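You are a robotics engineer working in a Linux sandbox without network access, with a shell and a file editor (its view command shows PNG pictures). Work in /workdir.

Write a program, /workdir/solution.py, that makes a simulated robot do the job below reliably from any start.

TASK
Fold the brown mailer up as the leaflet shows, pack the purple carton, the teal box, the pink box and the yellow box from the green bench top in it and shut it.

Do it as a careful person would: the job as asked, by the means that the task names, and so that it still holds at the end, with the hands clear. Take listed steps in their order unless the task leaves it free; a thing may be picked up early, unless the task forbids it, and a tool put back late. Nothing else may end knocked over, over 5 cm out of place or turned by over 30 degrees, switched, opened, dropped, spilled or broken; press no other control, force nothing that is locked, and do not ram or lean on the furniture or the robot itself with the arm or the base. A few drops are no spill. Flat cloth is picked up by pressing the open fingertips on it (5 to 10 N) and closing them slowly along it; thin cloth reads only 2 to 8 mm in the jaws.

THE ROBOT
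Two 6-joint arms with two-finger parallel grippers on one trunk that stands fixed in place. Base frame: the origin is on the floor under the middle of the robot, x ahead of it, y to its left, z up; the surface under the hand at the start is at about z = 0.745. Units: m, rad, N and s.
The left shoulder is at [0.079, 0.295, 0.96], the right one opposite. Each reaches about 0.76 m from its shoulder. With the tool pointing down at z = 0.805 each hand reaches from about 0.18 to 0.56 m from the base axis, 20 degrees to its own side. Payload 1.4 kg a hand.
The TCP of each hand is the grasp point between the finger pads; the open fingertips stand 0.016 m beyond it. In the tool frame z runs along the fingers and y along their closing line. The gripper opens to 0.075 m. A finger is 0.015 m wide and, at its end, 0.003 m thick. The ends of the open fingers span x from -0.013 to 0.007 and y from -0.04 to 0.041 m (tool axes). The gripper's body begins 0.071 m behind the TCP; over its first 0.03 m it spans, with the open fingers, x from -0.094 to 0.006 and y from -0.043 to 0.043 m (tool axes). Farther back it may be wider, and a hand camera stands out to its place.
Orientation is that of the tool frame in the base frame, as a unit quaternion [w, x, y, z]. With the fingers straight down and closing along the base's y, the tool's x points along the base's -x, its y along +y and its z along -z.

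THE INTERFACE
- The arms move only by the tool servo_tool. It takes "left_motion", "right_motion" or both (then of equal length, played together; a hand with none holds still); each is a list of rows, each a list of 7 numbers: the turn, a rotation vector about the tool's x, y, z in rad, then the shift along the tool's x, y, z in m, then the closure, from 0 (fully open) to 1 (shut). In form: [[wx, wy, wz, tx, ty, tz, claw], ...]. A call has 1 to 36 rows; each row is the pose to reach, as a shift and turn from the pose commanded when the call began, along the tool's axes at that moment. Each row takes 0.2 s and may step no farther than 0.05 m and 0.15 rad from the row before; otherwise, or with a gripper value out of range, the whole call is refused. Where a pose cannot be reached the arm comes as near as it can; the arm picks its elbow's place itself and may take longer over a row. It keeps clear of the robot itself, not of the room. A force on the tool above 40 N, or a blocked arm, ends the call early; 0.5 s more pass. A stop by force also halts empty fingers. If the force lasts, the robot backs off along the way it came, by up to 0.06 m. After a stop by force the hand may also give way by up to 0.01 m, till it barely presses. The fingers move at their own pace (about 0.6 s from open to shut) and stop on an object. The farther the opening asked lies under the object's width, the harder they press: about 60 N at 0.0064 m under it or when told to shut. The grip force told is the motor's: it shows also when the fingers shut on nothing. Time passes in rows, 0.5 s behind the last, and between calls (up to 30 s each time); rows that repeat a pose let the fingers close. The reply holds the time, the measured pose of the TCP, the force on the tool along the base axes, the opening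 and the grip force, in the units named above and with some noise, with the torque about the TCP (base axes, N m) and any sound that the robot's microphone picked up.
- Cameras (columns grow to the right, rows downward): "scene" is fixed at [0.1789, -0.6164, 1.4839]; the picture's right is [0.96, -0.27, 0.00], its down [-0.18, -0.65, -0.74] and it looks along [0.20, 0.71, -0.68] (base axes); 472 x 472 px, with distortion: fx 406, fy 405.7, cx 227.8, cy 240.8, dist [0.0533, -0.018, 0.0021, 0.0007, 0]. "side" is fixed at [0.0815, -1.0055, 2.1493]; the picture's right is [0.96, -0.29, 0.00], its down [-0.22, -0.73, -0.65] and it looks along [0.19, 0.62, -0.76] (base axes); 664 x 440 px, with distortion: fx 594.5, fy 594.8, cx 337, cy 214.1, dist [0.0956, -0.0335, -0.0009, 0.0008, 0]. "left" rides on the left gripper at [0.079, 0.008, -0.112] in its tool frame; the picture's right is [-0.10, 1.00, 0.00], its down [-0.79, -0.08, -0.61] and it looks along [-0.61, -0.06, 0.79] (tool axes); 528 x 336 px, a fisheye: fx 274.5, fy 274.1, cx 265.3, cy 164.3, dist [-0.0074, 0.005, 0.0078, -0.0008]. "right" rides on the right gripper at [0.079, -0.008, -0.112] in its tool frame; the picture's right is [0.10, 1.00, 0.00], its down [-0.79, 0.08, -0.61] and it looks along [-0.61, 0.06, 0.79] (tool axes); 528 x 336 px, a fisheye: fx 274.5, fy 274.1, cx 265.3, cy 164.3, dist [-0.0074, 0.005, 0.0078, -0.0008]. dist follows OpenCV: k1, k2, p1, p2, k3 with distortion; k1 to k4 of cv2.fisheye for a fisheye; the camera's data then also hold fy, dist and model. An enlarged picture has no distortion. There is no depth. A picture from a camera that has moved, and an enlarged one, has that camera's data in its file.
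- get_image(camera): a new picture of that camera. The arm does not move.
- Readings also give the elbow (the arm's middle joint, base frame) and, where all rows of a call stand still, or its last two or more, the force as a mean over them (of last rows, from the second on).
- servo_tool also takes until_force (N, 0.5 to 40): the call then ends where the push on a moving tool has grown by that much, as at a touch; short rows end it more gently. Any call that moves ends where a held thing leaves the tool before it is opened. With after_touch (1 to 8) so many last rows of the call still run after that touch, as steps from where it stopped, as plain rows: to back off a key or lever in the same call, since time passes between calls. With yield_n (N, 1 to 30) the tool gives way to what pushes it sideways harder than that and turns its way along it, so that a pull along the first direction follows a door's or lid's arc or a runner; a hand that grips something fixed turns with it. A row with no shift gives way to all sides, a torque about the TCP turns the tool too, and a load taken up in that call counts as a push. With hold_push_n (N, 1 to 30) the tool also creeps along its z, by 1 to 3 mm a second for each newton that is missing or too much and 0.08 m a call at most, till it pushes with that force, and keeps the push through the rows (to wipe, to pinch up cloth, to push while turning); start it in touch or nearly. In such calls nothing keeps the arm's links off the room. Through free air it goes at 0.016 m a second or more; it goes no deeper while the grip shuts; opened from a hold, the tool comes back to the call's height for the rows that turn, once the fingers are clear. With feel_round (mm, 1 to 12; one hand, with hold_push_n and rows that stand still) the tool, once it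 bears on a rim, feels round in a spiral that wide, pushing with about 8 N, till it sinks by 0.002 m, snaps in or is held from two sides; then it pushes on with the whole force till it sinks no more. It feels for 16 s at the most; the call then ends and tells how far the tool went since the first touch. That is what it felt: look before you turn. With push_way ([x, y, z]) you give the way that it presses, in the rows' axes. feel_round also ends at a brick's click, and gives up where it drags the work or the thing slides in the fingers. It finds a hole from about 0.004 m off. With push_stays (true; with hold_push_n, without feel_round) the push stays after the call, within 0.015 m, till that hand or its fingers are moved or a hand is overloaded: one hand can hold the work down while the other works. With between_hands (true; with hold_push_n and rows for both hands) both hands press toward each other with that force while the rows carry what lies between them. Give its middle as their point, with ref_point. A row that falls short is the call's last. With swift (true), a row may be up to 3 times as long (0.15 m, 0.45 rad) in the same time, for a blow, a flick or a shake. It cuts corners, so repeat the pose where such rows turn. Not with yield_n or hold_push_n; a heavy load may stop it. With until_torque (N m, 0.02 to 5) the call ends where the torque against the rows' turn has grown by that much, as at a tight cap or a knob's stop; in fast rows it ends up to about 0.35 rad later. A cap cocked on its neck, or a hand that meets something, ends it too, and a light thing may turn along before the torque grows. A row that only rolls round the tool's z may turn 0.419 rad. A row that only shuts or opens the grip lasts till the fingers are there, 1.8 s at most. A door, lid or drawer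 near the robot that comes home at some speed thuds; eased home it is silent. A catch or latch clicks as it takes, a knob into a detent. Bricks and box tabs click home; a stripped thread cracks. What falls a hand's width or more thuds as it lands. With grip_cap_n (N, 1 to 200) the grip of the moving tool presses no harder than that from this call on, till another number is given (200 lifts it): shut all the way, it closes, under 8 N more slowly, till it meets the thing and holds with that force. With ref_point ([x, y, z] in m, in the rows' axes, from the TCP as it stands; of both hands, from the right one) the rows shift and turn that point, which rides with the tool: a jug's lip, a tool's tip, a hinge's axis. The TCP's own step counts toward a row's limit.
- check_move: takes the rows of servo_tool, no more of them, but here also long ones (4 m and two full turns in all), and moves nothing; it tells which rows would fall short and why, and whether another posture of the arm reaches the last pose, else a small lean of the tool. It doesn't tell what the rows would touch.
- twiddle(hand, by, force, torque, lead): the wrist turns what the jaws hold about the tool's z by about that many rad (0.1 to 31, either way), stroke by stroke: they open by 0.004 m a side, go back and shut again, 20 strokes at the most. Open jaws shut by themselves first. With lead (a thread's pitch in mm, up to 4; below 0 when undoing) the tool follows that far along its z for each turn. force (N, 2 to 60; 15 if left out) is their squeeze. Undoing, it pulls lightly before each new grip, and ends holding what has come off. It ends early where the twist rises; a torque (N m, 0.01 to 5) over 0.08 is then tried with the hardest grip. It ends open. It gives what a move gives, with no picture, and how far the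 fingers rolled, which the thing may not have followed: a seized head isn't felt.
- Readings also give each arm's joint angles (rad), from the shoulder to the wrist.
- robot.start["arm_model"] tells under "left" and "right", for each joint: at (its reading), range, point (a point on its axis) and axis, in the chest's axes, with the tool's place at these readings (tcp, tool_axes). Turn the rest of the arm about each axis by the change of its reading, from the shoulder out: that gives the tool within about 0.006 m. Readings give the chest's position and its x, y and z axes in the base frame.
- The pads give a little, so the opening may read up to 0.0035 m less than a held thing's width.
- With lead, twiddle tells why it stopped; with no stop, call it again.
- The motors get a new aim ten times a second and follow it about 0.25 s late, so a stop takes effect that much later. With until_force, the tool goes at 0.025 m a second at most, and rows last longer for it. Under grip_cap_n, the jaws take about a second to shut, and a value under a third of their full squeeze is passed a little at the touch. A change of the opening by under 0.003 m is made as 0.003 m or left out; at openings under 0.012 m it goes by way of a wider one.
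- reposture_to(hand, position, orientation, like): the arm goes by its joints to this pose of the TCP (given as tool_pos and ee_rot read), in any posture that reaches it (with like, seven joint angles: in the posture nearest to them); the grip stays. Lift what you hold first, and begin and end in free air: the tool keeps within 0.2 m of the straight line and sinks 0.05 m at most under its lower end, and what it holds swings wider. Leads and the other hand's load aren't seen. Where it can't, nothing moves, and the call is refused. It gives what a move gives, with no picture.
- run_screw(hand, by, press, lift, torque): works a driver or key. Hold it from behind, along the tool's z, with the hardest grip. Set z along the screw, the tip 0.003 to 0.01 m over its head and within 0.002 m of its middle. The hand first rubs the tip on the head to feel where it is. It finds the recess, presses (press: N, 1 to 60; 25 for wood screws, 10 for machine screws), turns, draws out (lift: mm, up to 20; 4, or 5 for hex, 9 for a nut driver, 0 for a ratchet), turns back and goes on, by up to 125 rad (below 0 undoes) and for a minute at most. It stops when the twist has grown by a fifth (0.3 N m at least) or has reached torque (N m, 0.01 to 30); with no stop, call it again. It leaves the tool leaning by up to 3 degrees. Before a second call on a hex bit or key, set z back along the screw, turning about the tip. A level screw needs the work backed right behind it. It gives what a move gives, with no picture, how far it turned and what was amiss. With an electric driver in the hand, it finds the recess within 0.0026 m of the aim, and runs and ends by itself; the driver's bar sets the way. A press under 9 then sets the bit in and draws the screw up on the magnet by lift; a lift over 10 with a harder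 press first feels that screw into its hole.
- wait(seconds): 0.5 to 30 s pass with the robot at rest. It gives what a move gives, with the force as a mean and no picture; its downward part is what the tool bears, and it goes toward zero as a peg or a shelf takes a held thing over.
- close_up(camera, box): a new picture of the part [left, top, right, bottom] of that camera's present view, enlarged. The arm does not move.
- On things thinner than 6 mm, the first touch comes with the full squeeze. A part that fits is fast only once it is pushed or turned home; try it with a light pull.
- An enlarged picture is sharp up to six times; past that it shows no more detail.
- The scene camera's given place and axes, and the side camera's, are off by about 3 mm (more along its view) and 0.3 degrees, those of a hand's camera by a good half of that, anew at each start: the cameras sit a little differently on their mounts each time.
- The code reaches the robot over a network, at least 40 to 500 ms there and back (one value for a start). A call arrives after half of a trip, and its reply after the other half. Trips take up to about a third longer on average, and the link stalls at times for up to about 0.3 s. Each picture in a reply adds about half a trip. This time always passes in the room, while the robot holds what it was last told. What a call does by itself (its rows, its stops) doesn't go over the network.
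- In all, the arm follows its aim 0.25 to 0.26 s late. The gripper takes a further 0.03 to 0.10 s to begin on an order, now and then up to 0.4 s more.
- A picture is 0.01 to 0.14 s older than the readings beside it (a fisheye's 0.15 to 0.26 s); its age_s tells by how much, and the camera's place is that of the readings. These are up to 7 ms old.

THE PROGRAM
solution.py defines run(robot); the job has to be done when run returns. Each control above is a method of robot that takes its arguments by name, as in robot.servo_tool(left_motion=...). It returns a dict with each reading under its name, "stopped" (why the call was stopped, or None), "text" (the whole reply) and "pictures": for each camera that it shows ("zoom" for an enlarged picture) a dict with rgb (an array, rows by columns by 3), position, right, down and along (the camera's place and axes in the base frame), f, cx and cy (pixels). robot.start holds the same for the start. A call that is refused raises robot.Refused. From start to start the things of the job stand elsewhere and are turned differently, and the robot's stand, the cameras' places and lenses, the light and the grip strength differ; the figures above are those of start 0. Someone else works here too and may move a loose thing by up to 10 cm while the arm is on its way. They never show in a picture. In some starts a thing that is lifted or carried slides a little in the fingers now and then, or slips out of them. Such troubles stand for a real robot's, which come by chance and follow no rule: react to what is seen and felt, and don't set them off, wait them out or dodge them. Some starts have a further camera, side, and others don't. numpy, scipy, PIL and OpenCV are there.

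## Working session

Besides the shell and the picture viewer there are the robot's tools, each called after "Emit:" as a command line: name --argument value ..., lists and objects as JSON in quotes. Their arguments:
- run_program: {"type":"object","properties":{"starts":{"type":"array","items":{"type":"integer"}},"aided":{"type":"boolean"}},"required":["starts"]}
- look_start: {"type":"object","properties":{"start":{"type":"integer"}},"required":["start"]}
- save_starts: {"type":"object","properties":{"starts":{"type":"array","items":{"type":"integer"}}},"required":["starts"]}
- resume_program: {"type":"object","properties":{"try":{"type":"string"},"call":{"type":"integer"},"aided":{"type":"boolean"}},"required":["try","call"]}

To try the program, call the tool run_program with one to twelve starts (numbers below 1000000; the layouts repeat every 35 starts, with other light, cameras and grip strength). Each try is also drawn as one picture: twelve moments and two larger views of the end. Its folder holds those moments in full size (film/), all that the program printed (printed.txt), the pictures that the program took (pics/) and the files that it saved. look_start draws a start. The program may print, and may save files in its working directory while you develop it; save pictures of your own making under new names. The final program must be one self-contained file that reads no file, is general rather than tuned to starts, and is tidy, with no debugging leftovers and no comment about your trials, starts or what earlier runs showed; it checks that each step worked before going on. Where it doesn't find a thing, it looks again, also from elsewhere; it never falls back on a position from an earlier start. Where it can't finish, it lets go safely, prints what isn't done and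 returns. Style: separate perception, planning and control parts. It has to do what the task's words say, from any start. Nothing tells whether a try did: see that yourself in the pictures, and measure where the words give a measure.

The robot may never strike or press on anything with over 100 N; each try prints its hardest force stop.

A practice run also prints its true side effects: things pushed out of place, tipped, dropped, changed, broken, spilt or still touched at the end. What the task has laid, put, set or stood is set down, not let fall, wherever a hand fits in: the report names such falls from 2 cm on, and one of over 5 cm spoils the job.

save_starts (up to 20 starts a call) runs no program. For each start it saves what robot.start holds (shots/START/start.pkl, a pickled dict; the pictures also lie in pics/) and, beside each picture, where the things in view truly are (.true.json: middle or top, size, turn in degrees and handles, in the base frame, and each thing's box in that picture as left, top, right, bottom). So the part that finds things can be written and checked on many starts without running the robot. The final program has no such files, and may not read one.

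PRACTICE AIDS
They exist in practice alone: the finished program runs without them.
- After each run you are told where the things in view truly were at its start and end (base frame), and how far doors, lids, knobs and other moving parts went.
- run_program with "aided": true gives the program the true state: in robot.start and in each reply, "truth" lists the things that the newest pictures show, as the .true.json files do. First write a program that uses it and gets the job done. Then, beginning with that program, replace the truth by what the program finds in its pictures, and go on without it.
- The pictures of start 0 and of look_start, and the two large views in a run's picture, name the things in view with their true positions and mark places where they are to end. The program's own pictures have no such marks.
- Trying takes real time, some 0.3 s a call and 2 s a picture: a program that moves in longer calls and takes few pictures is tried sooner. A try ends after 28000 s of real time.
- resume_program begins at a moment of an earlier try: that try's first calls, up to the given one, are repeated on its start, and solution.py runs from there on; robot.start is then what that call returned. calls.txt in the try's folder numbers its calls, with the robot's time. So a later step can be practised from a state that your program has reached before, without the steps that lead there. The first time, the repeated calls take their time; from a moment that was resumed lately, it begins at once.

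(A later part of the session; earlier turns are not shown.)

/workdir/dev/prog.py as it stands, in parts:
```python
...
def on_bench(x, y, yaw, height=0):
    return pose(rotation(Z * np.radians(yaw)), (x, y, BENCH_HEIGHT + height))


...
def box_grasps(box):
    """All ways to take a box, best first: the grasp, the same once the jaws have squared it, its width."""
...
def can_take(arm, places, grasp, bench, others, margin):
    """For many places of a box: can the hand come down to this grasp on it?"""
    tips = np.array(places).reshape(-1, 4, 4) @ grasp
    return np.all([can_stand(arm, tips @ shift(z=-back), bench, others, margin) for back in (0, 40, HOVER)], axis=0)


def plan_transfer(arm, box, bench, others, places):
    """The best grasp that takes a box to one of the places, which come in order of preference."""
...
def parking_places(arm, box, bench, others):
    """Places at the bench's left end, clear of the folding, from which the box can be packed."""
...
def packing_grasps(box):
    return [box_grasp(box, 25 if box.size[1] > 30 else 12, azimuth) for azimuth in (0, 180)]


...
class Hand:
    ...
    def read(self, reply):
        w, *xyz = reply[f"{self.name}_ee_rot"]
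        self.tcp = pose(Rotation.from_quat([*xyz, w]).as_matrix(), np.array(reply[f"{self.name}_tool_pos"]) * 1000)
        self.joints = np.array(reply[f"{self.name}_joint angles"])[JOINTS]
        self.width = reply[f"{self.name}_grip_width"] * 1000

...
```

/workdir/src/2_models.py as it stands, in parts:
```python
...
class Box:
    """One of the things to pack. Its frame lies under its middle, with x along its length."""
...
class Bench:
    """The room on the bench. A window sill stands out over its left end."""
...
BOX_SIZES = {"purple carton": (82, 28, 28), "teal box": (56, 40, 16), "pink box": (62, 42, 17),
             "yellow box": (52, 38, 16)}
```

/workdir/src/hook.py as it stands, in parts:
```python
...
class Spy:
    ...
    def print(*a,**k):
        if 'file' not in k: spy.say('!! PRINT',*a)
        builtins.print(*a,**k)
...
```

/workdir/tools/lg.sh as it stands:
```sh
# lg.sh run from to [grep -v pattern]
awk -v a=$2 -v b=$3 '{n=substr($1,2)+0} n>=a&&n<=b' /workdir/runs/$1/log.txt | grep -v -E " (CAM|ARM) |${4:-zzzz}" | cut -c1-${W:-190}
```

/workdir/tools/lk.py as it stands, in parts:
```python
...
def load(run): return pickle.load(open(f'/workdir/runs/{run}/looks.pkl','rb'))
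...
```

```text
truly, at the start (base frame, m): brown mailer middle [0.396, 0.115, 0.746], turned -91.0 degrees; purple carton middle [0.287, -0.169, 0.759], turned 35.0 degrees; brown mailer inside top [0.4, 0.115, 0.748], turned -91.0 degrees; teal box middle [0.411, -0.182, 0.753], turned -150.0 degrees; pink box middle [0.576, 0.311, 0.753], turned -91.0 degrees; yellow box middle [0.445, 0.419, 0.753], turned -114.0 degrees; brown mailer right front ear middle [0.303, -0.006, 0.746], turned to -0.0 degrees (shut 90.0, open 0.0); brown mailer right wall top middle [0.394, -0.055, 0.746], turned to 0.0 degrees (shut 90.0, open 0.0); brown mailer right outer wall middle [0.395, -0.018, 0.746], turned to -0.0 degrees (shut 90.0, open 0.0); brown mailer right inner wall middle [0.394, -0.092, 0.746], turned to 0.0 degrees (shut 90.0, open 0.0); brown mailer left front ear middle [0.305, 0.237, 0.746], turned to -0.0 degrees (shut 90.0, open 0.0); brown mailer left outer wall middle [0.397, 0.247, 0.746], turned to -0.0 degrees (shut 90.0, open 0.0); brown mailer left wall top middle [0.397, 0.284, 0.746], turned to 0.0 degrees (shut 90.0, open 0.0); brown mailer front wall middle [0.303, 0.115, 0.746], turned to 0.0 degrees (shut 90.0, open 0.0); brown mailer left inner wall middle [0.398, 0.321, 0.746], turned to 0.0 degrees (shut 90.0, open 0.0); brown mailer left back ear middle [0.489, 0.235, 0.746], turned to 0.0 degrees (shut 90.0, open 0.0)
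truly, at the end (base frame, m): brown mailer middle [0.405, 0.004, 0.746], turned -87.0 degrees; purple carton middle [0.447, 0.007, 0.762], turned 3.0 degrees; brown mailer inside top [0.409, 0.004, 0.748], turned -87.0 degrees; teal box middle [0.384, 0.002, 0.756], turned -89.0 degrees; pink box middle [0.386, 0.045, 0.756], turned -89.0 degrees; yellow box middle [0.392, -0.039, 0.756], turned -91.0 degrees; brown mailer right wall top middle [0.41, -0.091, 0.815], turned to 78.5 degrees (shut 90.0, open 0.0); brown mailer left wall top middle [0.399, 0.099, 0.815], turned to 81.3 degrees (shut 90.0, open 0.0); brown mailer right front ear middle [0.377, -0.093, 0.78], turned to 89.5 degrees (shut 90.0, open 0.0); brown mailer right outer wall middle [0.41, -0.095, 0.781], turned to 89.7 degrees (shut 90.0, open 0.0); brown mailer right lid wing middle [0.41, -0.077, 0.787], turned to 103.1 degrees (shut 90.0, open 0.0); brown mailer left front ear middle [0.366, 0.097, 0.78], turned to 89.5 degrees (shut 90.0, open 0.0); brown mailer right inner wall middle [0.41, -0.088, 0.782], turned to 100.7 degrees (shut 90.0, open 0.0); brown mailer left outer wall middle [0.399, 0.102, 0.781], turned to 89.7 degrees (shut 90.0, open 0.0); brown mailer left inner wall middle [0.399, 0.095, 0.782], turned to 98.0 degrees (shut 90.0, open 0.0); brown mailer left lid wing middle [0.401, 0.085, 0.788], turned to 103.2 degrees (shut 90.0, open 0.0)
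truly, parts that move: brown mailer right front ear turns from 90 (shut) to 0 (open) degrees: -0 at the start, -7.3 to 156.8 on the way, 89.5 at the end; brown mailer right wall top turns from 90 (shut) to 0 (open) degrees: 0 at the start, 0 to 81.6 on the way, 78.5 at the end; brown mailer right outer wall turns from 90 (shut) to 0 (open) degrees: -0 at the start, -0 to 91.5 on the way, 89.7 at the end; brown mailer right inner wall turns from 90 (shut) to 0 (open) degrees: 0 at the start, 0 to 111.3 on the way, 100.7 at the end; brown mailer left front ear turns from 90 (shut) to 0 (open) degrees: -0 at the start, -7.3 to 158.9 on the way, 89.5 at the end; brown mailer left outer wall turns from 90 (shut) to 0 (open) degrees: -0 at the start, -0 to 90.4 on the way, 89.7 at the end; brown mailer left wall top turns from 90 (shut) to 0 (open) degrees: 0 at the start, 0 to 99.1 on the way, 81.3 at the end; brown mailer front wall turns from 90 (shut) to 0 (open) degrees: 0 at the start, 0 to 138.5 on the way, 89.2 at the end

start 33: the program ran to its end; ended at 1185 s after 551 calls; force stops 0; side effects: none; picture: runs/082_start33/film.png
truly, at the start (base frame, m): brown mailer middle [0.377, 0.038, 0.746], turned -110.0 degrees; purple carton middle [0.289, -0.231, 0.759], turned 66.0 degrees; brown mailer inside top [0.381, 0.037, 0.748], turned -110.0 degrees; teal box middle [0.409, -0.227, 0.753], turned -3.0 degrees; pink box middle [0.605, 0.209, 0.753], turned -177.0 degrees; yellow box middle [0.418, 0.502, 0.753], turned 94.0 degrees; brown mailer right front ear middle [0.25, -0.045, 0.746], turned to -0.0 degrees (shut 90.0, open 0.0); brown mailer right outer wall middle [0.332, -0.087, 0.746], turned to -0.0 degrees (shut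 90.0, open 0.0); brown mailer right wall top middle [0.319, -0.122, 0.746], turned to 0.0 degrees (shut 90.0, open 0.0); brown mailer right inner wall middle [0.307, -0.156, 0.746], turned to 0.0 degrees (shut 90.0, open 0.0); brown mailer left front ear middle [0.332, 0.183, 0.746], turned to -0.0 degrees (shut 90.0, open 0.0); brown mailer front wall middle [0.29, 0.07, 0.746], turned to 0.0 degrees (shut 90.0, open 0.0); brown mailer right back ear middle [0.422, -0.107, 0.746], turned to 0.0 degrees (shut 90.0, open 0.0); brown mailer left outer wall middle [0.422, 0.163, 0.746], turned to -0.0 degrees (shut 90.0, open 0.0); brown mailer left wall top middle [0.435, 0.198, 0.746], turned to 0.0 degrees (shut 90.0, open 0.0); brown mailer back wall middle [0.465, 0.006, 0.746], turned to -0.0 degrees (shut 90.0, open 0.0)
truly, at the end (base frame, m): brown mailer middle [0.41, -0.003, 0.746], turned -88.0 degrees; purple carton middle [0.451, 0.002, 0.762], turned 1.0 degrees; brown mailer inside top [0.414, -0.003, 0.748], turned -88.0 degrees; teal box middle [0.392, -0.004, 0.756], turned 90.0 degrees; pink box middle [0.397, 0.039, 0.756], turned -90.0 degrees; yellow box middle [0.398, -0.045, 0.756], turned 88.0 degrees; brown mailer right wall top middle [0.413, -0.098, 0.815], turned to 80.9 degrees (shut 90.0, open 0.0); brown mailer left wall top middle [0.406, 0.092, 0.815], turned to 83.6 degrees (shut 90.0, open 0.0); brown mailer right front ear middle [0.38, -0.099, 0.78], turned to 89.5 degrees (shut 90.0, open 0.0); brown mailer right outer wall middle [0.413, -0.101, 0.781], turned to 89.7 degrees (shut 90.0, open 0.0); brown mailer right lid wing middle [0.414, -0.084, 0.787], turned to 103.1 degrees (shut 90.0, open 0.0); brown mailer right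 inner wall middle [0.413, -0.094, 0.782], turned to 98.5 degrees (shut 90.0, open 0.0); brown mailer left front ear middle [0.373, 0.091, 0.78], turned to 89.5 degrees (shut 90.0, open 0.0); brown mailer left outer wall middle [0.406, 0.096, 0.781], turned to 89.6 degrees (shut 90.0, open 0.0); brown mailer left inner wall middle [0.406, 0.089, 0.782], turned to 95.8 degrees (shut 90.0, open 0.0); brown mailer left lid wing middle [0.407, 0.078, 0.788], turned to 103.2 degrees (shut 90.0, open 0.0)
truly, parts that move: brown mailer right front ear turns from 90 (shut) to 0 (open) degrees: -0 at the start, -7.2 to 163.2 on the way, 89.5 at the end; brown mailer right outer wall turns from 90 (shut) to 0 (open) degrees: -0 at the start, -0 to 91.4 on the way, 89.7 at the end; brown mailer right wall top turns from 90 (shut) to 0 (open) degrees: 0 at the start, 0 to 83.5 on the way, 80.9 at the end; brown mailer right inner wall turns from 90 (shut) to 0 (open) degrees: 0 at the start, -0.1 to 111.9 on the way, 98.5 at the end; brown mailer left front ear turns from 90 (shut) to 0 (open) degrees: -0 at the start, -7.2 to 160.3 on the way, 89.5 at the end; brown mailer front wall turns from 90 (shut) to 0 (open) degrees: 0 at the start, 0 to 138.5 on the way, 89.2 at the end; brown mailer right back ear turns from 90 (shut) to 0 (open) degrees: 0 at the start, -1 to 152.7 on the way, 89.5 at the end; brown mailer left outer wall turns from 90 (shut) to 0 (open) degrees: -0 at the start, -0 to 90.4 on the way, 89.6 at the end
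Trying again: the purple carton is not in the jaws.

start 34: the program ran to its end; ended at 1237 s after 573 calls; force stops 0; side effects: none; picture: runs/082_start34/film.png
truly, at the start (base frame, m): brown mailer middle [0.317, 0.09, 0.746], turned -112.0 degrees; purple carton middle [0.331, -0.196, 0.759], turned -91.0 degrees; brown mailer inside top [0.321, 0.089, 0.748], turned -112.0 degrees; teal box middle [0.482, -0.276, 0.753], turned -162.0 degrees; pink box middle [0.262, 0.336, 0.753], turned -135.0 degrees; yellow box middle [0.496, 0.347, 0.753], turned 45.0 degrees; brown mailer right outer wall middle [0.266, -0.032, 0.746], turned to -0.0 degrees (shut 90.0, open 0.0); brown mailer right wall top middle [0.252, -0.067, 0.746], turned to 0.0 degrees (shut 90.0, open 0.0); brown mailer right inner wall middle [0.238, -0.101, 0.746], turned to 0.0 degrees (shut 90.0, open 0.0); brown mailer front wall middle [0.231, 0.126, 0.746], turned to 0.0 degrees (shut 90.0, open 0.0); brown mailer left front ear middle [0.279, 0.237, 0.746], turned to -0.0 degrees (shut 90.0, open 0.0); brown mailer left outer wall middle [0.368, 0.212, 0.746], turned to -0.0 degrees (shut 90.0, open 0.0); brown mailer right back ear middle [0.355, -0.057, 0.746], turned to 0.0 degrees (shut 90.0, open 0.0); brown mailer right front ear middle [0.186, 0.013, 0.746], turned to -0.0 degrees (shut 90.0, open 0.0); brown mailer left wall top middle [0.382, 0.247, 0.746], turned to 0.0 degrees (shut 90.0, open 0.0); brown mailer back wall middle [0.403, 0.054, 0.746], turned to -0.0 degrees (shut 90.0, open 0.0)
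truly, at the end (base frame, m): brown mailer middle [0.41, 0.008, 0.746], turned -88.0 degrees; purple carton middle [0.452, 0.014, 0.762], turned -178.0 degrees; brown mailer inside top [0.414, 0.008, 0.748], turned -88.0 degrees; teal box middle [0.388, 0.005, 0.756], turned -88.0 degrees; pink box middle [0.394, 0.049, 0.756], turned -88.0 degrees; yellow box middle [0.391, -0.036, 0.756], turned 89.0 degrees; brown mailer right wall top middle [0.413, -0.087, 0.815], turned to 77.7 degrees (shut 90.0, open 0.0); brown mailer left wall top middle [0.406, 0.103, 0.815], turned to 81.2 degrees (shut 90.0, open 0.0); brown mailer right front ear middle [0.38, -0.088, 0.78], turned to 89.5 degrees (shut 90.0, open 0.0); brown mailer right outer wall middle [0.413, -0.091, 0.781], turned to 89.7 degrees (shut 90.0, open 0.0); brown mailer right lid wing middle [0.413, -0.073, 0.787], turned to 103.1 degrees (shut 90.0, open 0.0); brown mailer right inner wall middle [0.413, -0.084, 0.782], turned to 101.5 degrees (shut 90.0, open 0.0); brown mailer left front ear middle [0.373, 0.102, 0.78], turned to 89.5 degrees (shut 90.0, open 0.0); brown mailer left outer wall middle [0.406, 0.106, 0.781], turned to 89.7 degrees (shut 90.0, open 0.0); brown mailer left inner wall middle [0.406, 0.099, 0.782], turned to 98.2 degrees (shut 90.0, open 0.0); brown mailer left lid wing middle [0.408, 0.089, 0.788], turned to 103.2 degrees (shut 90.0, open 0.0)
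truly, parts that move: brown mailer right outer wall turns from 90 (shut) to 0 (open) degrees: -0 at the start, -0 to 91.9 on the way, 89.7 at the end; brown mailer right wall top turns from 90 (shut) to 0 (open) degrees: 0 at the start, 0 to 81.3 on the way, 77.7 at the end; brown mailer right inner wall turns from 90 (shut) to 0 (open) degrees: 0 at the start, 0 to 111.5 on the way, 101.5 at the end; brown mailer front wall turns from 90 (shut) to 0 (open) degrees: 0 at the start, 0 to 136.6 on the way, 89.2 at the end; brown mailer left front ear turns from 90 (shut) to 0 (open) degrees: -0 at the start, -3.9 to 165 on the way, 89.5 at the end; brown mailer left outer wall turns from 90 (shut) to 0 (open) degrees: -0 at the start, -0 to 90.3 on the way, 89.7 at the end; brown mailer right back ear turns from 90 (shut) to 0 (open) degrees: 0 at the start, -1.1 to 149.5 on the way, 89.5 at the end; brown mailer right front ear turns from 90 (shut) to 0 (open) degrees: -0 at the start, -3.9 to 163.6 on the way, 89.5 at the end
Trying again: the purple carton is not in the jaws.

start 35: the program ran to its end; ended at 1280 s after 571 calls; force stops 1, the hardest at 40 N; side effects: none; picture: runs/082_start35/film.png
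truly, at the start (base frame, m): brown mailer middle [0.436, 0.137, 0.746], turned 158.0 degrees; purple carton middle [0.554, -0.167, 0.759], turned 34.0 degrees; brown mailer inside top [0.435, 0.133, 0.748], turned 158.0 degrees; teal box middle [0.269, -0.225, 0.753], turned 92.0 degrees; pink box middle [0.279, 0.354, 0.753], turned -42.0 degrees; yellow box middle [0.543, 0.309, 0.753], turned 91.0 degrees; brown mailer right lid wing middle [0.262, 0.008, 0.746], turned to 0.0 degrees (shut 90.0, open 0.0); brown mailer lid middle [0.366, -0.034, 0.746], turned to -0.0 degrees (shut 90.0, open 0.0); brown mailer tuck flap middle [0.333, -0.115, 0.746], turned to -0.0 degrees (shut 90.0, open 0.0); brown mailer right back ear middle [0.289, 0.098, 0.746], turned to 0.0 degrees (shut 90.0, open 0.0); brown mailer back wall middle [0.401, 0.051, 0.746], turned to -0.0 degrees (shut 90.0, open 0.0); brown mailer right front ear middle [0.359, 0.268, 0.746], turned to -0.0 degrees (shut 90.0, open 0.0); brown mailer right wall top middle [0.279, 0.201, 0.746], turned to 0.0 degrees (shut 90.0, open 0.0); brown mailer right outer wall middle [0.314, 0.187, 0.746], turned to -0.0 degrees (shut 90.0, open 0.0); brown mailer right inner wall middle [0.245, 0.215, 0.746], turned to 0.0 degrees (shut 90.0, open 0.0); brown mailer left lid wing middle [0.47, -0.077, 0.746], turned to 0.0 degrees (shut 90.0, open 0.0)
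truly, at the end (base frame, m): brown mailer middle [0.409, 0.017, 0.746], turned -89.0 degrees; purple carton middle [0.452, 0.022, 0.762], turned 1.0 degrees; brown mailer inside top [0.413, 0.017, 0.748], turned -89.0 degrees; teal box middle [0.395, 0.016, 0.756], turned 91.0 degrees; pink box middle [0.394, 0.059, 0.756], turned -88.0 degrees; yellow box middle [0.398, -0.025, 0.756], turned 89.0 degrees; brown mailer right wall top middle [0.411, -0.078, 0.815], turned to 79.4 degrees (shut 90.0, open 0.0); brown mailer left wall top middle [0.407, 0.113, 0.815], turned to 82.3 degrees (shut 90.0, open 0.0); brown mailer right front ear middle [0.378, -0.078, 0.779], turned to 89.5 degrees (shut 90.0, open 0.0); brown mailer left front ear middle [0.374, 0.112, 0.779], turned to 89.5 degrees (shut 90.0, open 0.0); brown mailer right outer wall middle [0.411, -0.081, 0.781], turned to 89.7 degrees (shut 90.0, open 0.0); brown mailer right lid wing middle [0.412, -0.064, 0.787], turned to 103.1 degrees (shut 90.0, open 0.0); brown mailer right inner wall middle [0.411, -0.074, 0.782], turned to 99.9 degrees (shut 90.0, open 0.0); brown mailer left outer wall middle [0.407, 0.116, 0.781], turned to 89.6 degrees (shut 90.0, open 0.0); brown mailer left inner wall middle [0.407, 0.109, 0.782], turned to 97.1 degrees (shut 90.0, open 0.0); brown mailer left lid wing middle [0.408, 0.099, 0.788], turned to 103.2 degrees (shut 90.0, open 0.0)
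truly, parts that move: brown mailer right lid wing turns from 90 (shut) to 0 (open) degrees: 0 at the start, -0.8 to 172 on the way, 103.1 at the end; brown mailer lid turns from 90 (shut) to 0 (open) degrees: -0 at the start, -3 to 91.2 on the way, 91.2 at the end; brown mailer tuck flap turns from 90 (shut) to 0 (open) degrees: -0 at the start, -1.4 to 114.7 on the way, 88.4 at the end; brown mailer right back ear turns from 90 (shut) to 0 (open) degrees: 0 at the start, -1.1 to 153.8 on the way, 89.5 at the end; brown mailer back wall turns from 90 (shut) to 0 (open) degrees: -0 at the start, -0.4 to 138.2 on the way, 91.1 at the end; brown mailer right front ear turns from 90 (shut) to 0 (open) degrees: -0 at the start, -6.2 to 158.3 on the way, 89.5 at the end; brown mailer right wall top turns from 90 (shut) to 0 (open) degrees: 0 at the start, 0 to 81.2 on the way, 79.4 at the end; brown mailer right outer wall turns from 90 (shut) to 0 (open) degrees: -0 at the start, -0 to 91.6 on the way, 89.7 at the end
```

```bash
cd /workdir; for s in 4 6 11 13 17 28 29 30 31 33 34 35; do echo "--- $s"; grep -E '!!|== END' runs/082_start$s/log.txt | grep -v "out of reach\.$" | cut -c1-150 | sed -E "s/== END.*('lid': [0-9]+).*/END \1/"; grep -E "press_lid.*F\(0 0 -[12]" runs/082_start$s/log.txt | cut -c1-140; done
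```

```text
--- 4
#356 666s !! heard: click, click stopped in row 5 (right hand): the force on the tool passed its limit at 40 N (the readings are from after the stop);
#554 1006s !! left hand out of reach, approached as far as the arm can: row 1 (row 1: the arm can't take that pose from this posture; short by 0.0 m a
#567 1026s == END  {'Router': 90, 'Ltop': 85, 'Rtop': 79, 'Linner': 95, 'Louter': 90, 'Rinner': 100, 'Rfe': 90, 'Rbe': 90, 'Lfe': 90, 'Lbe': 90, 'Rwin
#560 1020s press_lid r(30 -53 71)e(-3 7 -3)F(0 0 -14) | lid=91 tuck=88
--- 6
#257 552s LOOK fold_ears d(-1.1 -0.2 0.7) f=87/90 b=66/65 Lfe=99/89 Lbe=88/86 mis 0.003 0.7s !! OFF
#372 813s !! left hand out of reach, approached as far as the arm can: row 6 (row 6: the arm would meet the robot's body; short by 0.005 m and 0.0 rad
#375 817s !! left hand out of reach, approached as far as the arm can: row 1 (row 1: the arm would meet the robot's body; short by 0.004 m and 0.0 rad
#378 820s !! left hand out of reach, approached as far as the arm can: row 1 (row 1: the arm would meet the robot's body; short by 0.003 m and 0.0 rad
#547 1148s == END  {'Rinner': 100, 'Rtop': 79, 'Router': 90, 'Rbe': 90, 'Rfe': 90, 'Lfe': 90, 'Louter': 90, 'Ltop': 85, 'Rwing': 103, 'Linner': 95, 'f
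#540 1141s press_lid r(30 -53 71)e(-3 4 -3)F(0 0 -14) | lid=91 tuck=88 M(407 8 1 -84 0)
--- 11
#538 1011s == END  {'Lfe': 90, 'f': 89, 'Louter': 90, 'Ltop': 83, 'Linner': 96, 'Rfe': 90, 'Lbe': 90, 'b': 91, 'Router': 90, 'Rtop': 79, 'Rinner': 100
#531 1004s press_lid r(30 -53 71)e(-4 3 -3)F(0 0 -14) | lid=91 tuck=88 M(412 2 1 -89 0)
--- 13
#550 1136s LOOK put_tuck_in d(-2.6 -0.2 1.9) lid=47/41 tuck=-14/-1 mis 0.021 0.2s !! OFF
#568 1176s == END  {'Rfe': 90, 'Router': 90, 'Rtop': 78, 'f': 89, 'Rinner': 102, 'Rbe': 90, 'b': 91, 'Lfe': 90, 'Louter': 90, 'Ltop': 84, 'Linner': 95
#561 1169s press_lid r(30 -53 71)e(-4 3 -3)F(0 0 -14) | lid=91 tuck=88 M(420 5 1 -88 0)
--- 17
#547 1045s END 'lid': 91
#539 1037s press_lid r(30 -53 71)e(-2 6 -3)F(0 0 -14) | lid=91 tuck=88 ye(42 -12 11 -6 0)
--- 28
#506 985s == END  {'f': 89, 'Lfe': 90, 'Louter': 90, 'Ltop': 84, 'Rfe': 90, 'Linner': 96, 'Lbe': 90, 'Router': 90, 'Rtop': 78, 'Rinner': 102, 'Rbe': 9
#500 978s press_lid r(30 -53 71)e(-3 5 -5)F(0 0 -14) | lid=91 tuck=88
--- 29
#525 1018s !! left hand out of reach, approached as far as the arm can: row 1 (row 1: the arm can't take that pose from this posture; short by 0.0 m a
#538 1040s == END  {'Linner': 97, 'Ltop': 82, 'Lfe': 90, 'Louter': 90, 'Rinner': 102, 'Rfe': 90, 'f': 89, 'Lbe': 90, 'Rtop': 77, 'Router': 90, 'Rbe': 
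#531 1034s press_lid r(30 -53 71)e(-4 2 -3)F(0 0 -14) | lid=91 tuck=88
--- 30
#118 180s !! stopped in row 2 (right hand): the force on the tool passed its limit at 40 N (the readings are from after the stop); the commanded pose 
#249 465s LOOK fold_ears d(-0.4 -1.4 -0.7) f=81/90 b=64/64 Lfe=101/91 Lbe=94/88 mis 0.003 0.8s !! OFF
#317 606s !! stopped in row 1 (left hand): the force on the tool passed its limit at 40 N (the readings are from after the stop); the commanded pose i
#380 716s !! PRINT Trying again: the purple carton is not in the jaws.
#387 728s BOX purple True (248 498 49) d(4.3 1.6 21.5) !! OFF
#387 728s !! failed travel a pose is out of reach
#391 734s !! failed travel a pose is out of reach
#394 737s !! failed travel a pose is out of reach
#397 740s !! failed travel a pose is out of reach
#400 742s !! failed travel a pose is out of reach
#403 745s !! failed travel a pose is out of reach
#406 748s !! PRINT Trying again: the purple carton could not be moved.
#409 750s !! failed travel a pose is out of reach
#412 753s !! failed travel a pose is out of reach
#415 756s !! failed travel a pose is out of reach
#418 758s !! failed travel a pose is out of reach
#421 761s !! failed travel a pose is out of reach
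#424 764s !! failed travel a pose is out of reach
#427 767s !! PRINT Trying again: the purple carton could not be moved.
#430 769s !! failed travel a pose is out of reach
#433 772s !! failed travel a pose is out of reach
#436 775s !! failed travel a pose is out of reach
#439 778s !! failed travel a pose is out of reach
#442 780s !! failed travel a pose is out of reach
#445 783s !! failed travel a pose is out of reach
#448 786s !! PRINT Trying again: the purple carton could not be moved.
#451 788s !! failed travel a pose is out of reach
#454 791s !! failed travel a pose is out of reach
#457 794s !! failed travel a pose is out of reach
#460 797s !! failed travel a pose is out of reach
#463 799s !! failed travel a pose is out of reach
#466 802s !! failed travel a pose is out of reach
#469 805s !! PRINT Trying again: the purple carton could not be moved.
#472 807s !! PRINT Stopped in pack the boxes: the purple carton is not in the mailer
--- 31
#247 492s LOOK fold_ears d(-1.1 -1.6 -0.6) f=82/90 b=67/66 Lfe=103/90 Lbe=87/86 mis 0.005 0.7s !! OFF
#529 1033s !! left hand out of reach, approached as far as the arm can: row 1 (row 1: the arm can't take that pose from this posture; short by 0.0 m a
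#532 1038s !! stopped in row 6 (right hand): the held thing left the tool; the commanded pose is now the measured one
#545 1058s == END  {'Rfe': 90, 'Rtop': 78, 'Router': 90, 'Rinner': 101, 'Lfe': 90, 'Louter': 90, 'Ltop': 81, 'f': 89, 'Linner': 98, 'Lbe': 90, 'b': 91
#538 1052s press_lid r(30 -53 71)e(-1 1 -5)F(0 0 -14) | lid=91 tuck=88 M(405 4 1 -87 0)
--- 33
#102 180s !! PRINT Trying again: the purple carton is not in the jaws.
#551 1182s == END  {'Rfe': 90, 'Router': 90, 'Rtop': 81, 'Rinner': 98, 'Lfe': 90, 'f': 89, 'Rbe': 90, 'Louter': 90, 'Ltop': 84, 'b': 91, 'Linner': 96,
#544 1175s press_lid r(30 -53 71)e(-3 4 -5)F(0 0 -14) | lid=91 tuck=88
--- 34
#98 175s !! PRINT Trying again: the purple carton is not in the jaws.
#105 185s BOX purple False   !! OFF
#276 604s LOOK fold_ears d(-1.5 0.7 -0.2) f=80/90 b=67/66 Lfe=103/94 Lbe=87/87 mis 0.015 0.6s !! OFF
#573 1234s == END  {'Router': 90, 'Rtop': 78, 'Rinner': 102, 'f': 89, 'Lfe': 90, 'Louter': 90, 'Rbe': 90, 'Rfe': 90, 'Ltop': 81, 'b': 91, 'Linner': 98
#566 1227s press_lid r(30 -53 71)e(-2 3 -4)F(0 0 -14) | lid=91 tuck=88 M(410 8 1 -88 0)
--- 35
#276 607s !! stopped in row 26 (right hand): the force on the tool passed its limit at 40 N (the readings are from after the stop); the commanded pose
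#291 648s LOOK fold_ears d(-0.4 1.7 0.2) f=81/90 b=64/64 Lfe=104/91 Lbe=85/86 mis 0.015 0.8s !! OFF
#558 1251s !! left hand out of reach, approached as far as the arm can: row 1 (row 1: the arm can't take that pose from this posture; short by 0.0 m a
#571 1276s END 'lid': 91
#564 1268s press_lid r(30 -53 71)e(-4 7 -4)F(0 0 -14) | lid=91 tuck=88 M(409 17 1 -89 0)
```

```bash
cd /workdir; grep BENCH runs/082_start30/log.txt; awk '/STEP pack/{p=1} p' runs/082_start30/log.txt | cut -c1-170 | head -40
```

```text
#65 74s BENCH (190 685 640)
#372 695s == STEP pack the boxes | 
#373 703s travel l(-420 -134 94)e(3 -2 -4) | 
#375 704s BOX purple True (274 437 61) d(2.5 -1.5 0.5) 
#376 706s pack_box l(-432 -131 11)e(8 -8 13)R(-3 -6 28) | pu(241 491 14 -29 1)
#377 707s pack_box l(-432 -131 11)e(8 -7 14)R(-3 -5 28) | 
#378 708s pack_box l(-432 -131 11)e(8 -8 13)R(-3 -6 27) | 
#379 714s pack_box l(-432 -131 11)e(3 -2 -4) | pu(254 492 14 -42 90)
#380 716s pack_box l(-416 -139 94)e(-6 10 4) | pu(248 497 14 -63 90)
#380 716s !! PRINT Trying again: the purple carton is not in the jaws.
#381 717s let_go l(-416 -139 94)e(-1 2 4) r(175 -78 230)e(-4 4 -2) | 
#382 718s let_go l(-405 -145 153)e(-4 11 6)r(3 2 -0) | 
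#383 721s let_go l(-315 -103 185)e(-0 2 -1) | 
#384 724s let_go r(365 -89 185)e(1 -2 -4) | 
#385 727s travel l(-416 -139 94)e(1 -0 -3) | 
#387 728s BOX purple True (248 498 49) d(4.3 1.6 21.5) !! OFF
#387 728s !! failed travel a pose is out of reach
#387 728s !! PRINT Trying again: a pose is out of reach.
#388 729s let_go l(-416 -139 94)e(0 -1 -3) r(365 -89 185)e(2 -3 -3) | 
#389 731s let_go l(-405 -145 153)e(-5 8 4)r(3 2 0) | 
#390 733s let_go l(-315 -103 185)e(1 1 -2) | 
#391 734s let_go r(365 -89 185)e(2 -3 -3) | 
#391 734s !! failed travel a pose is out of reach
#391 734s !! PRINT Trying again: a pose is out of reach.
#392 735s let_go l(-315 -103 185)e(1 -1 -2) r(365 -89 185)e(2 -2 -2) | 
#393 736s let_go l(-315 -103 185)e(1 -1 -2) | 
#394 737s let_go r(365 -89 185)e(2 -2 -2) | 
#394 737s !! failed travel a pose is out of reach
#394 737s !! PRINT Trying again: a pose is out of reach.
#395 738s let_go l(-315 -103 185)e(1 -0 -2) r(365 -89 185)e(2 -2 -3) | 
#396 739s let_go l(-315 -103 185)e(1 -0 -2) | 
#397 740s let_go r(365 -89 185)e(2 -2 -2) | 
#397 740s !! failed travel a pose is out of reach
#397 740s !! PRINT Trying again: a pose is out of reach.
#398 741s let_go l(-315 -103 185)e(1 -0 -2) r(365 -89 185)e(2 -2 -2) | 
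#399 742s let_go l(-315 -103 185)e(1 -0 -2) | 
#400 742s let_go r(365 -89 185)e(2 -2 -2) | 
#400 742s !! failed travel a pose is out of reach
#400 742s !! PRINT Trying again: a pose is out of reach.
#401 743s let_go l(-315 -103 185)e(1 0 -1) r(365 -89 185)e(2 -2 -2) | 
#402 744s let_go l(-315 -103 185)e(1 0 -1) | 
```

```bash
cd /workdir; sed -n 253,275p src/2_models.py; grep -n -A62 "^def search_box" src/3_perception.py; cat > /tmp/a.py <<'E'
import sys; sys.path.insert(0,'/workdir/tools'); sys.path.insert(0,'/workdir/dev')
from q import *
import time
arm=A['left'];bench=Bench(190,685,640)
for name in ('purple carton','pink box'):
    box=Box(name,BOX_SIZES[name])
    t=time.time();places=parking_places(arm,box,bench,[]);print(name,len(places),time.time()-t)
    for y in (540,500,460,420,380,340):
        row=''
        for x in (200,230,260,290,330,400,480,560,620,680):
            s=''
            for yaw in range(0,180,30):
                box.place=on_bench(x,y,yaw)
                if any(can_take(arm,[box.place],g,bench,[],.06)[0] for g in packing_grasps(box)): s+='P'
                elif any(can_take(arm,[box.place],g[0],bench,[],.15)[0] for g in box_grasps(box)):
                    s+='t' if plan_transfer(arm,box,bench,[],places) else '?'
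                else: s+='.'
            row+=s+' '
        print(y,row,flush=True)
E
timeout 550 python3 /tmp/a.py
```

```text
BOX_SIZES = {"purple carton": (82, 28, 28), "teal box": (56, 40, 16), "pink box": (62, 42, 17),
             "yellow box": (52, 38, 16)}


272:def search_box(views, box, near=None, reach=150):
273-    """Where a patch of the box's colour lies on bench or card, if one does."""
274-    xs, ys = np.arange(120, 840, 3), np.arange(-600, 700, 3)
275-    if near is not None:
276-        xs, ys = near[0] + np.arange(-reach - 60, reach + 60, 3), near[1] + np.arange(-reach - 60, reach + 60, 3)
277-    grid = bench_grid(xs, ys)
278-    colour = cv2.GaussianBlur(top_view(views, [box.colour], grid + Z * box.size[2] * .8), (0, 0), 6)
279-    ground = cv2.blur(top_view(views, ["bench", "card"], grid), (41, 41))
280-    score = colour * np.clip(4 * ground - .6, 0, 1)
281-    row, column = np.unravel_index(score.argmax(), score.shape)
282-    return grid[row, column] if score[row, column] > .04 else None
283-
284-
285-def fit_box(views, box, point, height):
286-    """The place of a box near a point, or None where its outline does not fit there."""
287-    evidence = [view.box_evidence(box) for view in views]
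288-    overlaps = [Overlap(view, image, point, .7) for view, image in zip(views, evidence)]
289-
290-    def score(values):
291-        corners = carried(on_bench(*values, height), box.corners)
292-        return sum(overlap.score(corners) for overlap in overlaps)
293-
294-    trials = itertools.product(point[0] + np.arange(-36, 37, 12), point[1] + np.arange(-36, 37, 12), (0, 45, 90, 135))
295-    rough = [climb(score, trial, (6, 6, 12), 1) for trial in sorted(trials, key=score)[-5:]]
296-    place = on_bench(*climb(score, max(rough, key=score), (2, 2, 4), 3), height)
297-    inside = carried(place, np.array(list(itertools.product(np.linspace(-.48, .48, 13), np.linspace(-.48, .48, 9),
298-                                                            (.2, .95)))) * box.size)
299-    pixels = [view.project(inside) for view in views]
300-    own = max(sample(view.share[box.colour], where).mean() for view, where in zip(views, pixels))
301-    match = max(sample(image, where, -1).mean() for image, where in zip(evidence, pixels))
302-    return place if own > .08 and match > .2 else None
purple carton 1646 0.10627484321594238
540 ?...?t ?..?tt ?.?ttt ?.?ttt ?.?ttt ..?tt? ..?tt. ..?t?. ...... ...... 
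500 t?..?t t?.?tt t??ttt t?tttP PPtttt PPtttt PPtttt PPtt?? ttt?.? ...... 
460 tt..?t tt??tt ttPPPt ttPPPt PPPPPP PPPPPP PPPPPP PPPttP ttt??t tt?..? 
420 tt?.?t ttt?tt ttPPPt ttPPPt PPPPPP PPPPPP PPPPPP PPPPPP ttt??t tt?..? 
380 tt?.?t ttt?tt ttPPPt ttPPPt PPPPPP PPPPPP PPPPPP PPPPPP ttt?tt tt?..? 
340 tt?.?t ttt?tt ttPPPt ttPPPt PPPPPP PPPPPP PPPPPP PPPPPP ttt?tt tt?.?t 
pink box 2132 0.10752511024475098
540 ?.t.?t ?tt?tt tttttt tttttt tt?ttt tt?tt? t.?tt. t.?t.. ...... ...... 
500 t.tt?t tttttt tttPPt ttPPPt ttPPPt PPPPPt PPPPPt PPPPtt tPtttt ...... 
460 t?tt?t tttttt tttPPt ttPPPt ttPPPt PPPPPP PPPPPP PPPPtP PPtttt tt.tt. 
420 tttt?t tttttt tttPPt ttPPPt ttPPPt PPPPPP PPPPtP PPPPtP PPPttP tt?tt? 
380 tttttt tttttt tttPtt ttPPPt ttPPPt PPPPPP PPPPPP PPPPPP PPPttP tt?tt? 
340 tttttt tttttt tttPtt ttPPPt ttPPPt PPPPPP PPPPPP PPPPPP PPPttP tttttt 
```

```bash
cd /workdir; cat > /tmp/a.py <<'E'
import sys; sys.path.insert(0,'/workdir/tools'); sys.path.insert(0,'/workdir/dev')
from q import *
L=pickle.load(open('/workdir/runs/082_start30/looks.pkl','rb'))
ims=[]
for l in L:
    if l['kind']=='box' and l['n'] in(375,387):
        im=cv2.imdecode(l['views'][0][0]['png'],1)[...,::-1];ims.append(im)
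L=pickle.load(open('/workdir/runs/082_start34/looks.pkl','rb'))
for l in L:
    if l['kind']=='box' and 90<l['n']<106:
        print(l['n'],l['name'],len(l['views']))
        im=cv2.imdecode(l['views'][0][0]['png'],1)[...,::-1];ims.append(im)
cv2.imwrite('/workdir/v/t.png',np.vstack([np.hstack(ims[:2]),np.hstack(ims[-2:])]))
E
python3 /tmp/a.py; for f in runs/076_* runs/081_* runs/082_*; do grep -B6 "not in the jaws" $f/log.txt | grep -E "BOX|pack_box|transfer" | cut -c1-150 | sed "s|^|${f#runs/} |"; done | grep -E "BOX|(pu|te|pi|ye)\("; W=160 sh tools/lg.sh 082_start34 90 125
```

```text
95 purple carton 1
105 purple carton 1
076_start1 #89 117s BOX pink True (496 332 -12) d(-3.2 -0.3 -1.1) 
076_start1 #90 119s transfer l(-247 204 6)e(2 2 2) | pi(551 274 8 90 0)
076_start20 #414 858s BOX pink True (509 442 15) d(-0.7 0.9 -0.2) 
076_start20 #415 860s pack_box l(-441 108 7)e(-2 1 0) | pi(546 371 8 -73 0)
076_start7 #434 892s BOX purple True (314 439 16) d(-1.7 0.9 1.0) 
076_start7 #435 895s pack_box l(-440 -82 11)e(3 -2 -1) | pu(382 502 14 -77 0)
076_start8 #95 141s BOX purple True (394 -242 102) d(-1.1 0.1 -0.5) 
076_start8 #96 144s transfer r(346 47 11)e(0 -1 -2) | pu(476 -230 14 10 0)
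081_start12 #95 136s BOX purple True (362 -325 81) d(-2.1 -1.0 0.0) 
081_start12 #96 139s transfer r(328 -61 11)e(0 -4 -3) | pu(431 -335 14 -17 0)
081_start15 #461 836s BOX yellow True (422 410 -165) d(3.9 -0.6 0.9) 
081_start15 #462 838s pack_box l(-426 25 6)e(1 1 1) | ye(494 387 8 104 0)
081_start26 #427 788s BOX pink True (408 420 15) d(1.1 2.7 2.0) 
081_start26 #428 790s pack_box l(-425 21 7)e(-4 6 8) | pi(459 465 8 -79 0)
081_start26 #431 798s pack_box l(-425 21 7)e(0 -4 -4) | pi(461 462 8 -77 0)
081_start27 #438 839s BOX yellow True (370 438 14) d(4.0 -2.5 -0.5) 
081_start27 #439 841s pack_box l(-436 -16 6)e(1 -0 -1) | ye(366 497 8 -76 0)
082_start30 #375 704s BOX purple True (274 437 61) d(2.5 -1.5 0.5) 
082_start30 #376 706s pack_box l(-432 -131 11)e(8 -8 13)R(-3 -6 28) | pu(241 491 14 -29 1)
082_start30 #379 714s pack_box l(-432 -131 11)e(3 -2 -4) | pu(254 492 14 -42 90)
082_start30 #380 716s pack_box l(-416 -139 94)e(-6 10 4) | pu(248 497 14 -63 90)
082_start33 #97 164s BOX purple True (280 -222 155) d(1.1 1.7 -0.2) 
082_start33 #98 167s transfer r(285 9 10)e(3 -8 15)R(-2 -1 22) | pu(245 -248 14 67 1)
082_start33 #101 177s transfer r(285 9 10)e(27 -11 14)r(-2 -7 0)w20.7R(1 -3 22) | pu(245 -245 14 67 0)
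082_start34 #95 163s BOX purple True (329 -204 0) d(2.8 -0.5 1.0) 
082_start34 #96 166s transfer r(259 125 11)e(2 0 -0) | pu(260 -214 14 -91 0)
#90 154s touch_down l(-385 -6 3)e(0 -3 1)F(0 0 -2)w36.7 | ye(455 445 8 105 0)
#91 157s leave_box l(-374 -20 88)e(-3 1 1) | 
#92 159s park l(-215 -102 185)e(-0 6 4) | 
#93 162s travel r(265 109 94)e(-1 -1 -1) | 
#95 163s BOX purple True (329 -204 0) d(2.8 -0.5 1.0) 
#96 166s transfer r(259 125 11)e(2 0 -0) | pu(260 -214 14 -91 0)
#97 172s transfer r(259 125 11)e(1 1 -0) | 
#98 175s transfer r(265 109 94)e(-10 3 2) | 
#98 175s !! PRINT Trying again: the purple carton is not in the jaws.
#99 176s let_go l(-215 -102 185)e(3 0 4) r(265 109 94)e(-6 -1 2) | 
#100 177s let_go l(-215 -102 185)e(3 0 4) | 
#101 179s let_go r(270 97 153)e(-9 8 5)r(2 2 -0) | 
#102 181s let_go r(414 156 185)e(-2 4 -2) | 
#103 184s travel r(265 109 94)e(-1 -1 -2) | 
#105 185s BOX purple False   !! OFF
#106 190s find l(-110 -42 230)e(1 2 4) r(233 98 230)e(1 1 -3) | 
#111 191s BOX purple True (258 -222 -2) d(2.5 0.3 -1.0) 
#112 197s find l(-215 -102 185)e(0 2 -3) r(414 156 185)e(-3 -2 -4) | 
#113 200s travel r(293 90 92)e(-0 -0 0) | 
#115 202s BOX purple True (257 -223 -1) d(1.5 -0.7 0.0) 
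#116 205s transfer r(304 62 12)e(-1 -2 -2) | 
#117 206s transfer r(304 62 12)e(-3 2 -2) | 
#118 208s transfer r(304 62 12)e(0 -2 0) | 
#119 212s transfer r(304 62 12)e(1 -2 1)w27.0 | 
#120 216s transfer r(38 75 30)e(-2 -4 2)w27.0 | pu(371 26 34 -149 1)
#121 218s touch_down r(38 75 14)e(-2 -5 1)F(0 0 -2)w27.0 | pu(370 26 17 -151 1)
#122 220s leave_box r(56 98 95)e(-2 2 -1) | 
#123 223s park r(414 156 185)e(-2 -1 1) | 
#124 227s travel l(31 66 97)e(2 1 -3) | 
```

View /workdir/v/t.png

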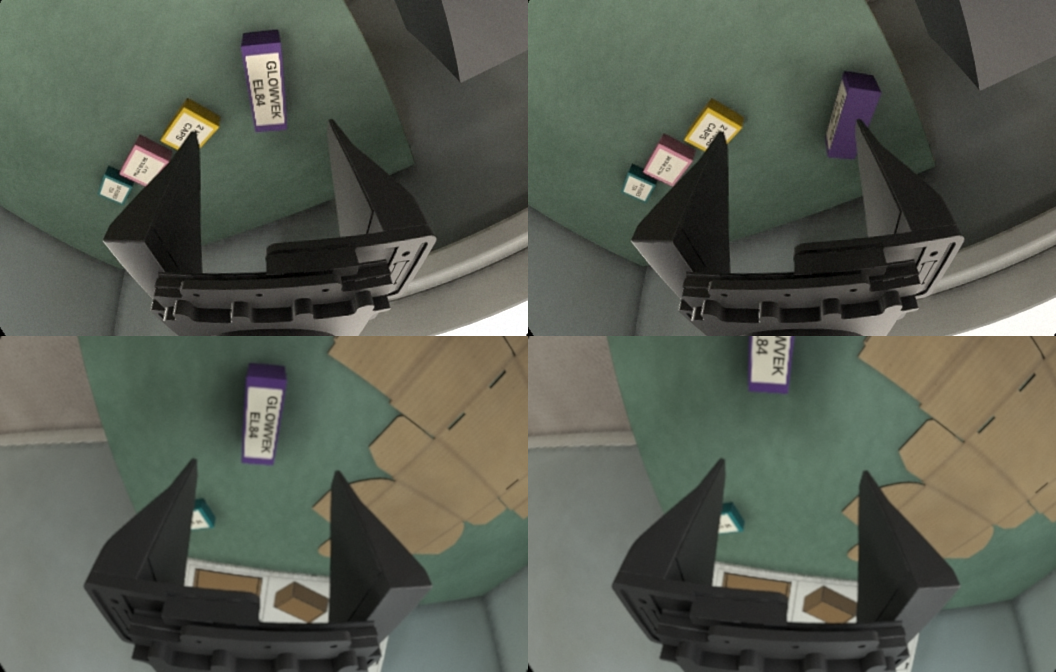

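```bash
cd /workdir; grep -h -i "slip\|left the tool" runs/07[56]_*/log.txt runs/08[12]_*/log.txt | cut -c1-110 | sed -E 's/^#[0-9]+ [0-9]+s//; s/row [0-9]+//' | sort | uniq -c; cat > /tmp/a.py <<'E'
import re,glob,collections
C=collections.Counter();big=[]
for f in glob.glob('/workdir/runs/08[12]_*/log.txt')+glob.glob('/workdir/runs/076_*/log.txt'):
    L=open(f).read().split('\n')
    for a,b in zip(L,L[1:]):
        m=re.match(r'#\d+ \d+s (pack_box|transfer) [lr](\([^)]*\))e\((\S+) (\S+) (\S+)\)',a);n=re.match(r'#\d+ \d+s (pack_box|transfer) [lr](\([^)]*\))e\S+ \S+ \S+\)w([\d.]+)',b)
        if m and n and m[2]==n[2]:
            C[int(m[5])]+=1
            if abs(int(m[5]))>3 or max(abs(int(m[3])),abs(int(m[4])))>4: big.append((f[14:26],a[:90],n[3]))
print(sorted(C.items()));[print(b) for b in big]
E
python3 /tmp/a.py; sed -n 1,112p src/3_perception.py | grep -n -A50 "^class View"
```

```text
      6  !! stopped in  (left hand): the held thing left the tool; the commanded pose is now the measur
      5  !! stopped in  (left hand): the held thing left the tool; the commanded pose is now the measure
      1  !! stopped in  (right hand): the held thing left the tool; the commanded pose is now the meas
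     32  !! stopped in  (right hand): the held thing left the tool; the commanded pose is now the measu
      2  !! stopped in  (right hand): the held thing left the tool; the commanded pose is now the measur
[(-6, 1), (-5, 1), (-4, 3), (-3, 5), (-2, 27), (-1, 87), (0, 106), (1, 71), (2, 18), (3, 16), (4, 16), (5, 9), (6, 1)]
('082_start30/', '#98 134s transfer r(393 146 11)e(0 5 5) | ', '26.8')
('082_start30/', '#121 182s transfer r(212 157 6)e(-0 -3 -6) | ', '39.0')
('081_start12/', '#139 221s transfer r(284 238 6)e(-2 1 4) | ', '54.1')
('082_start31/', '#88 125s transfer l(-198 184 6)e(1 1 5) | ', '40.6')
('082_start6/l', '#413 886s pack_box l(-445 127 6)e(-2 3 4) | ', '38.5')
('082_start29/', '#117 190s transfer r(268 133 6)e(-3 -1 4) | ', '54.1')
('081_start22/', '#90 117s transfer l(-286 248 6)e(3 2 4) | ', '40.6')
('081_start22/', '#407 772s pack_box l(-363 194 6)e(1 -3 -4) | ', '38.7')
('082_start33/', '#88 142s transfer l(-240 160 6)e(-1 3 5) | ', '60.3')
('081_start18/', '#105 177s transfer l(-265 267 8)e(2 6 5) | ', '40.2')
('081_start26/', '#446 821s transfer l(-479 49 8)e(-3 1 5) | ', '60.5')
('082_start11/', '#87 116s transfer l(-245 190 8)e(-1 2 4) | ', '60.1')
('082_start11/', '#129 209s transfer r(180 295 7)e(-2 1 4) | ', '54.2')
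('082_start17/', '#91 126s transfer l(-208 280 6)e(-2 -7 -4) | ', '60.6')
('082_start17/', '#122 196s transfer r(219 130 7)e(0 -1 4) | ', '54.3')
('082_start17/', '#409 802s pack_box l(-444 201 6)e(-0 3 4) | ', '38.6')
('081_start10/', '#88 117s transfer l(-314 401 8)e(1 2 4) | ', '40.3')
('081_start10/', '#427 805s pack_box l(-422 187 6)e(1 1 4) | ', '38.6')
('082_start28/', '#91 124s transfer l(-287 304 6)e(1 2 4) | ', '36.5')
('082_start28/', '#123 192s transfer r(308 90 5)e(-1 -1 4) | ', '38.5')
('082_start28/', '#373 748s pack_box l(-445 138 6)e(1 3 4) | ', '38.6')
('082_start13/', '#101 165s transfer r(224 -116 10)e(1 -7 -2) | ', '27.2')
('082_start13/', '#121 215s transfer r(278 214 5)e(1 -8 -5) | ', '38.9')
('082_start35/', '#88 154s transfer l(-37 -200 5)e(0 1 5) | ', '36.6')
('076_start14/', '#80 113s transfer l(-317 250 7)e(2 2 5) | ', '50.2')
('076_start14/', '#98 160s transfer l(-216 171 6)e(-0 1 5) | ', '40.2')
('076_start19/', '#88 120s transfer l(-215 267 6)e(-3 -5 -4) | ', '41.1')
('076_start19/', '#125 206s transfer r(337 33 13)e(-0 2 4) | ', '27.0')
('076_start7/l', '#82 118s transfer l(-210 -131 5)e(-0 4 4) | ', '36.5')
('076_start7/l', '#104 163s transfer r(252 187 5)e(-2 0 4) | ', '38.6')
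('076_start7/l', '#504 1030s pack_box l(-446 173 6)e(-2 2 6) | ', '38.8')
('076_start24/', '#142 274s transfer r(228 108 5)e(-0 2 5) | ', '38.5')
63:class View:
64-    """A picture with its camera's true pose, and for each pixel the share of each colour."""
65-
66-    def __init__(self, picture, place, tint):
67-        self.lens, self.place, self.rgb = Lens(picture), place, picture["rgb"]
68-        tints = tint_of(self.rgb) - np.float32(tint)
69-        on_bench_top = length(tints) < .09
70-        if on_bench_top.mean() > .05:
71-            tints -= np.median(tints[on_bench_top], axis=0)
72-        gaps = np.array([((tints - np.float32(colour)) ** 2).sum(2) for colour in COLOURS.values()])
73-        weights = np.exp((gaps.min(0) - gaps) / .008)
74-        self.share = dict(zip(COLOURS, weights / weights.sum(0)))
75-        self.warmth = tints[..., 0] - .4 * tints[..., 1]
76-        self.light = self.rgb.sum(2).astype(np.float32) + 15
77-        usual = np.average(self.light, weights=self.share["bench"] + 1e-3)
78-        self.share["label"] = (self.share["grey"] + self.share["floor"]) * np.clip(4 * self.light / usual - 4, 0, 1)
79-
80-    def project(self, points, place=None):
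81-        return self.lens.project(carried(inverse(self.place if place is None else place), points))
82-
83-    def pixel_size(self, point):
84-        return length(point - self.place[:3, 3]) / self.lens.focal[0]
85-
86-    def card_evidence(self):
87-        return 1.15 * self.share["card"] - 0.85 * self.share["bench"] - 0.15
88-
89-    def box_evidence(self, box):
90-        """For the box's colour and its white label, neutral where fingers may hide it, else against."""
91-        share = self.share
92-        own, dull = share[box.colour], share["grey"] + share["floor"]
93-        if box.colour == "yellow":      # blurred into label or bench, it looks like a thin line of card
94-            own = own + .7 * (share["card"] + share["wood"]) * (cv2.GaussianBlur(share["card"], (0, 0), 4) < .55)
95-        return 2.3 * own + dull + .4 * share["label"] - 1
96-
97-    def dark_lines(self, pixel_size):
98-        """How much darker than the card around it each pixel is."""
99-        light, card, wide = self.light, self.share["card"], 4 / pixel_size
100-        around = cv2.GaussianBlur(card, (0, 0), wide)
101-        plain = cv2.GaussianBlur(light * card, (0, 0), wide) / (around + 1e-3) + 1
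102-        darker = np.log(plain / cv2.GaussianBlur(light, (0, 0), 1.2 / pixel_size))
103-        return np.clip(darker, 0, .3) * np.clip(4 * around - 1.8, 0, 1)
104-
105-
106-class Overlap:
107-    """Scores outlines by the evidence that they cover in a view, in square mm at the object."""
108-
109-    def __init__(self, view, evidence, centre, finest):
110-        self.view, size = view, view.pixel_size(centre)
111-        self.scale = min(1, size / finest)
112-        self.evidence = cv2.resize(evidence, None, fx=self.scale, fy=self.scale, interpolation=cv2.INTER_AREA)
```

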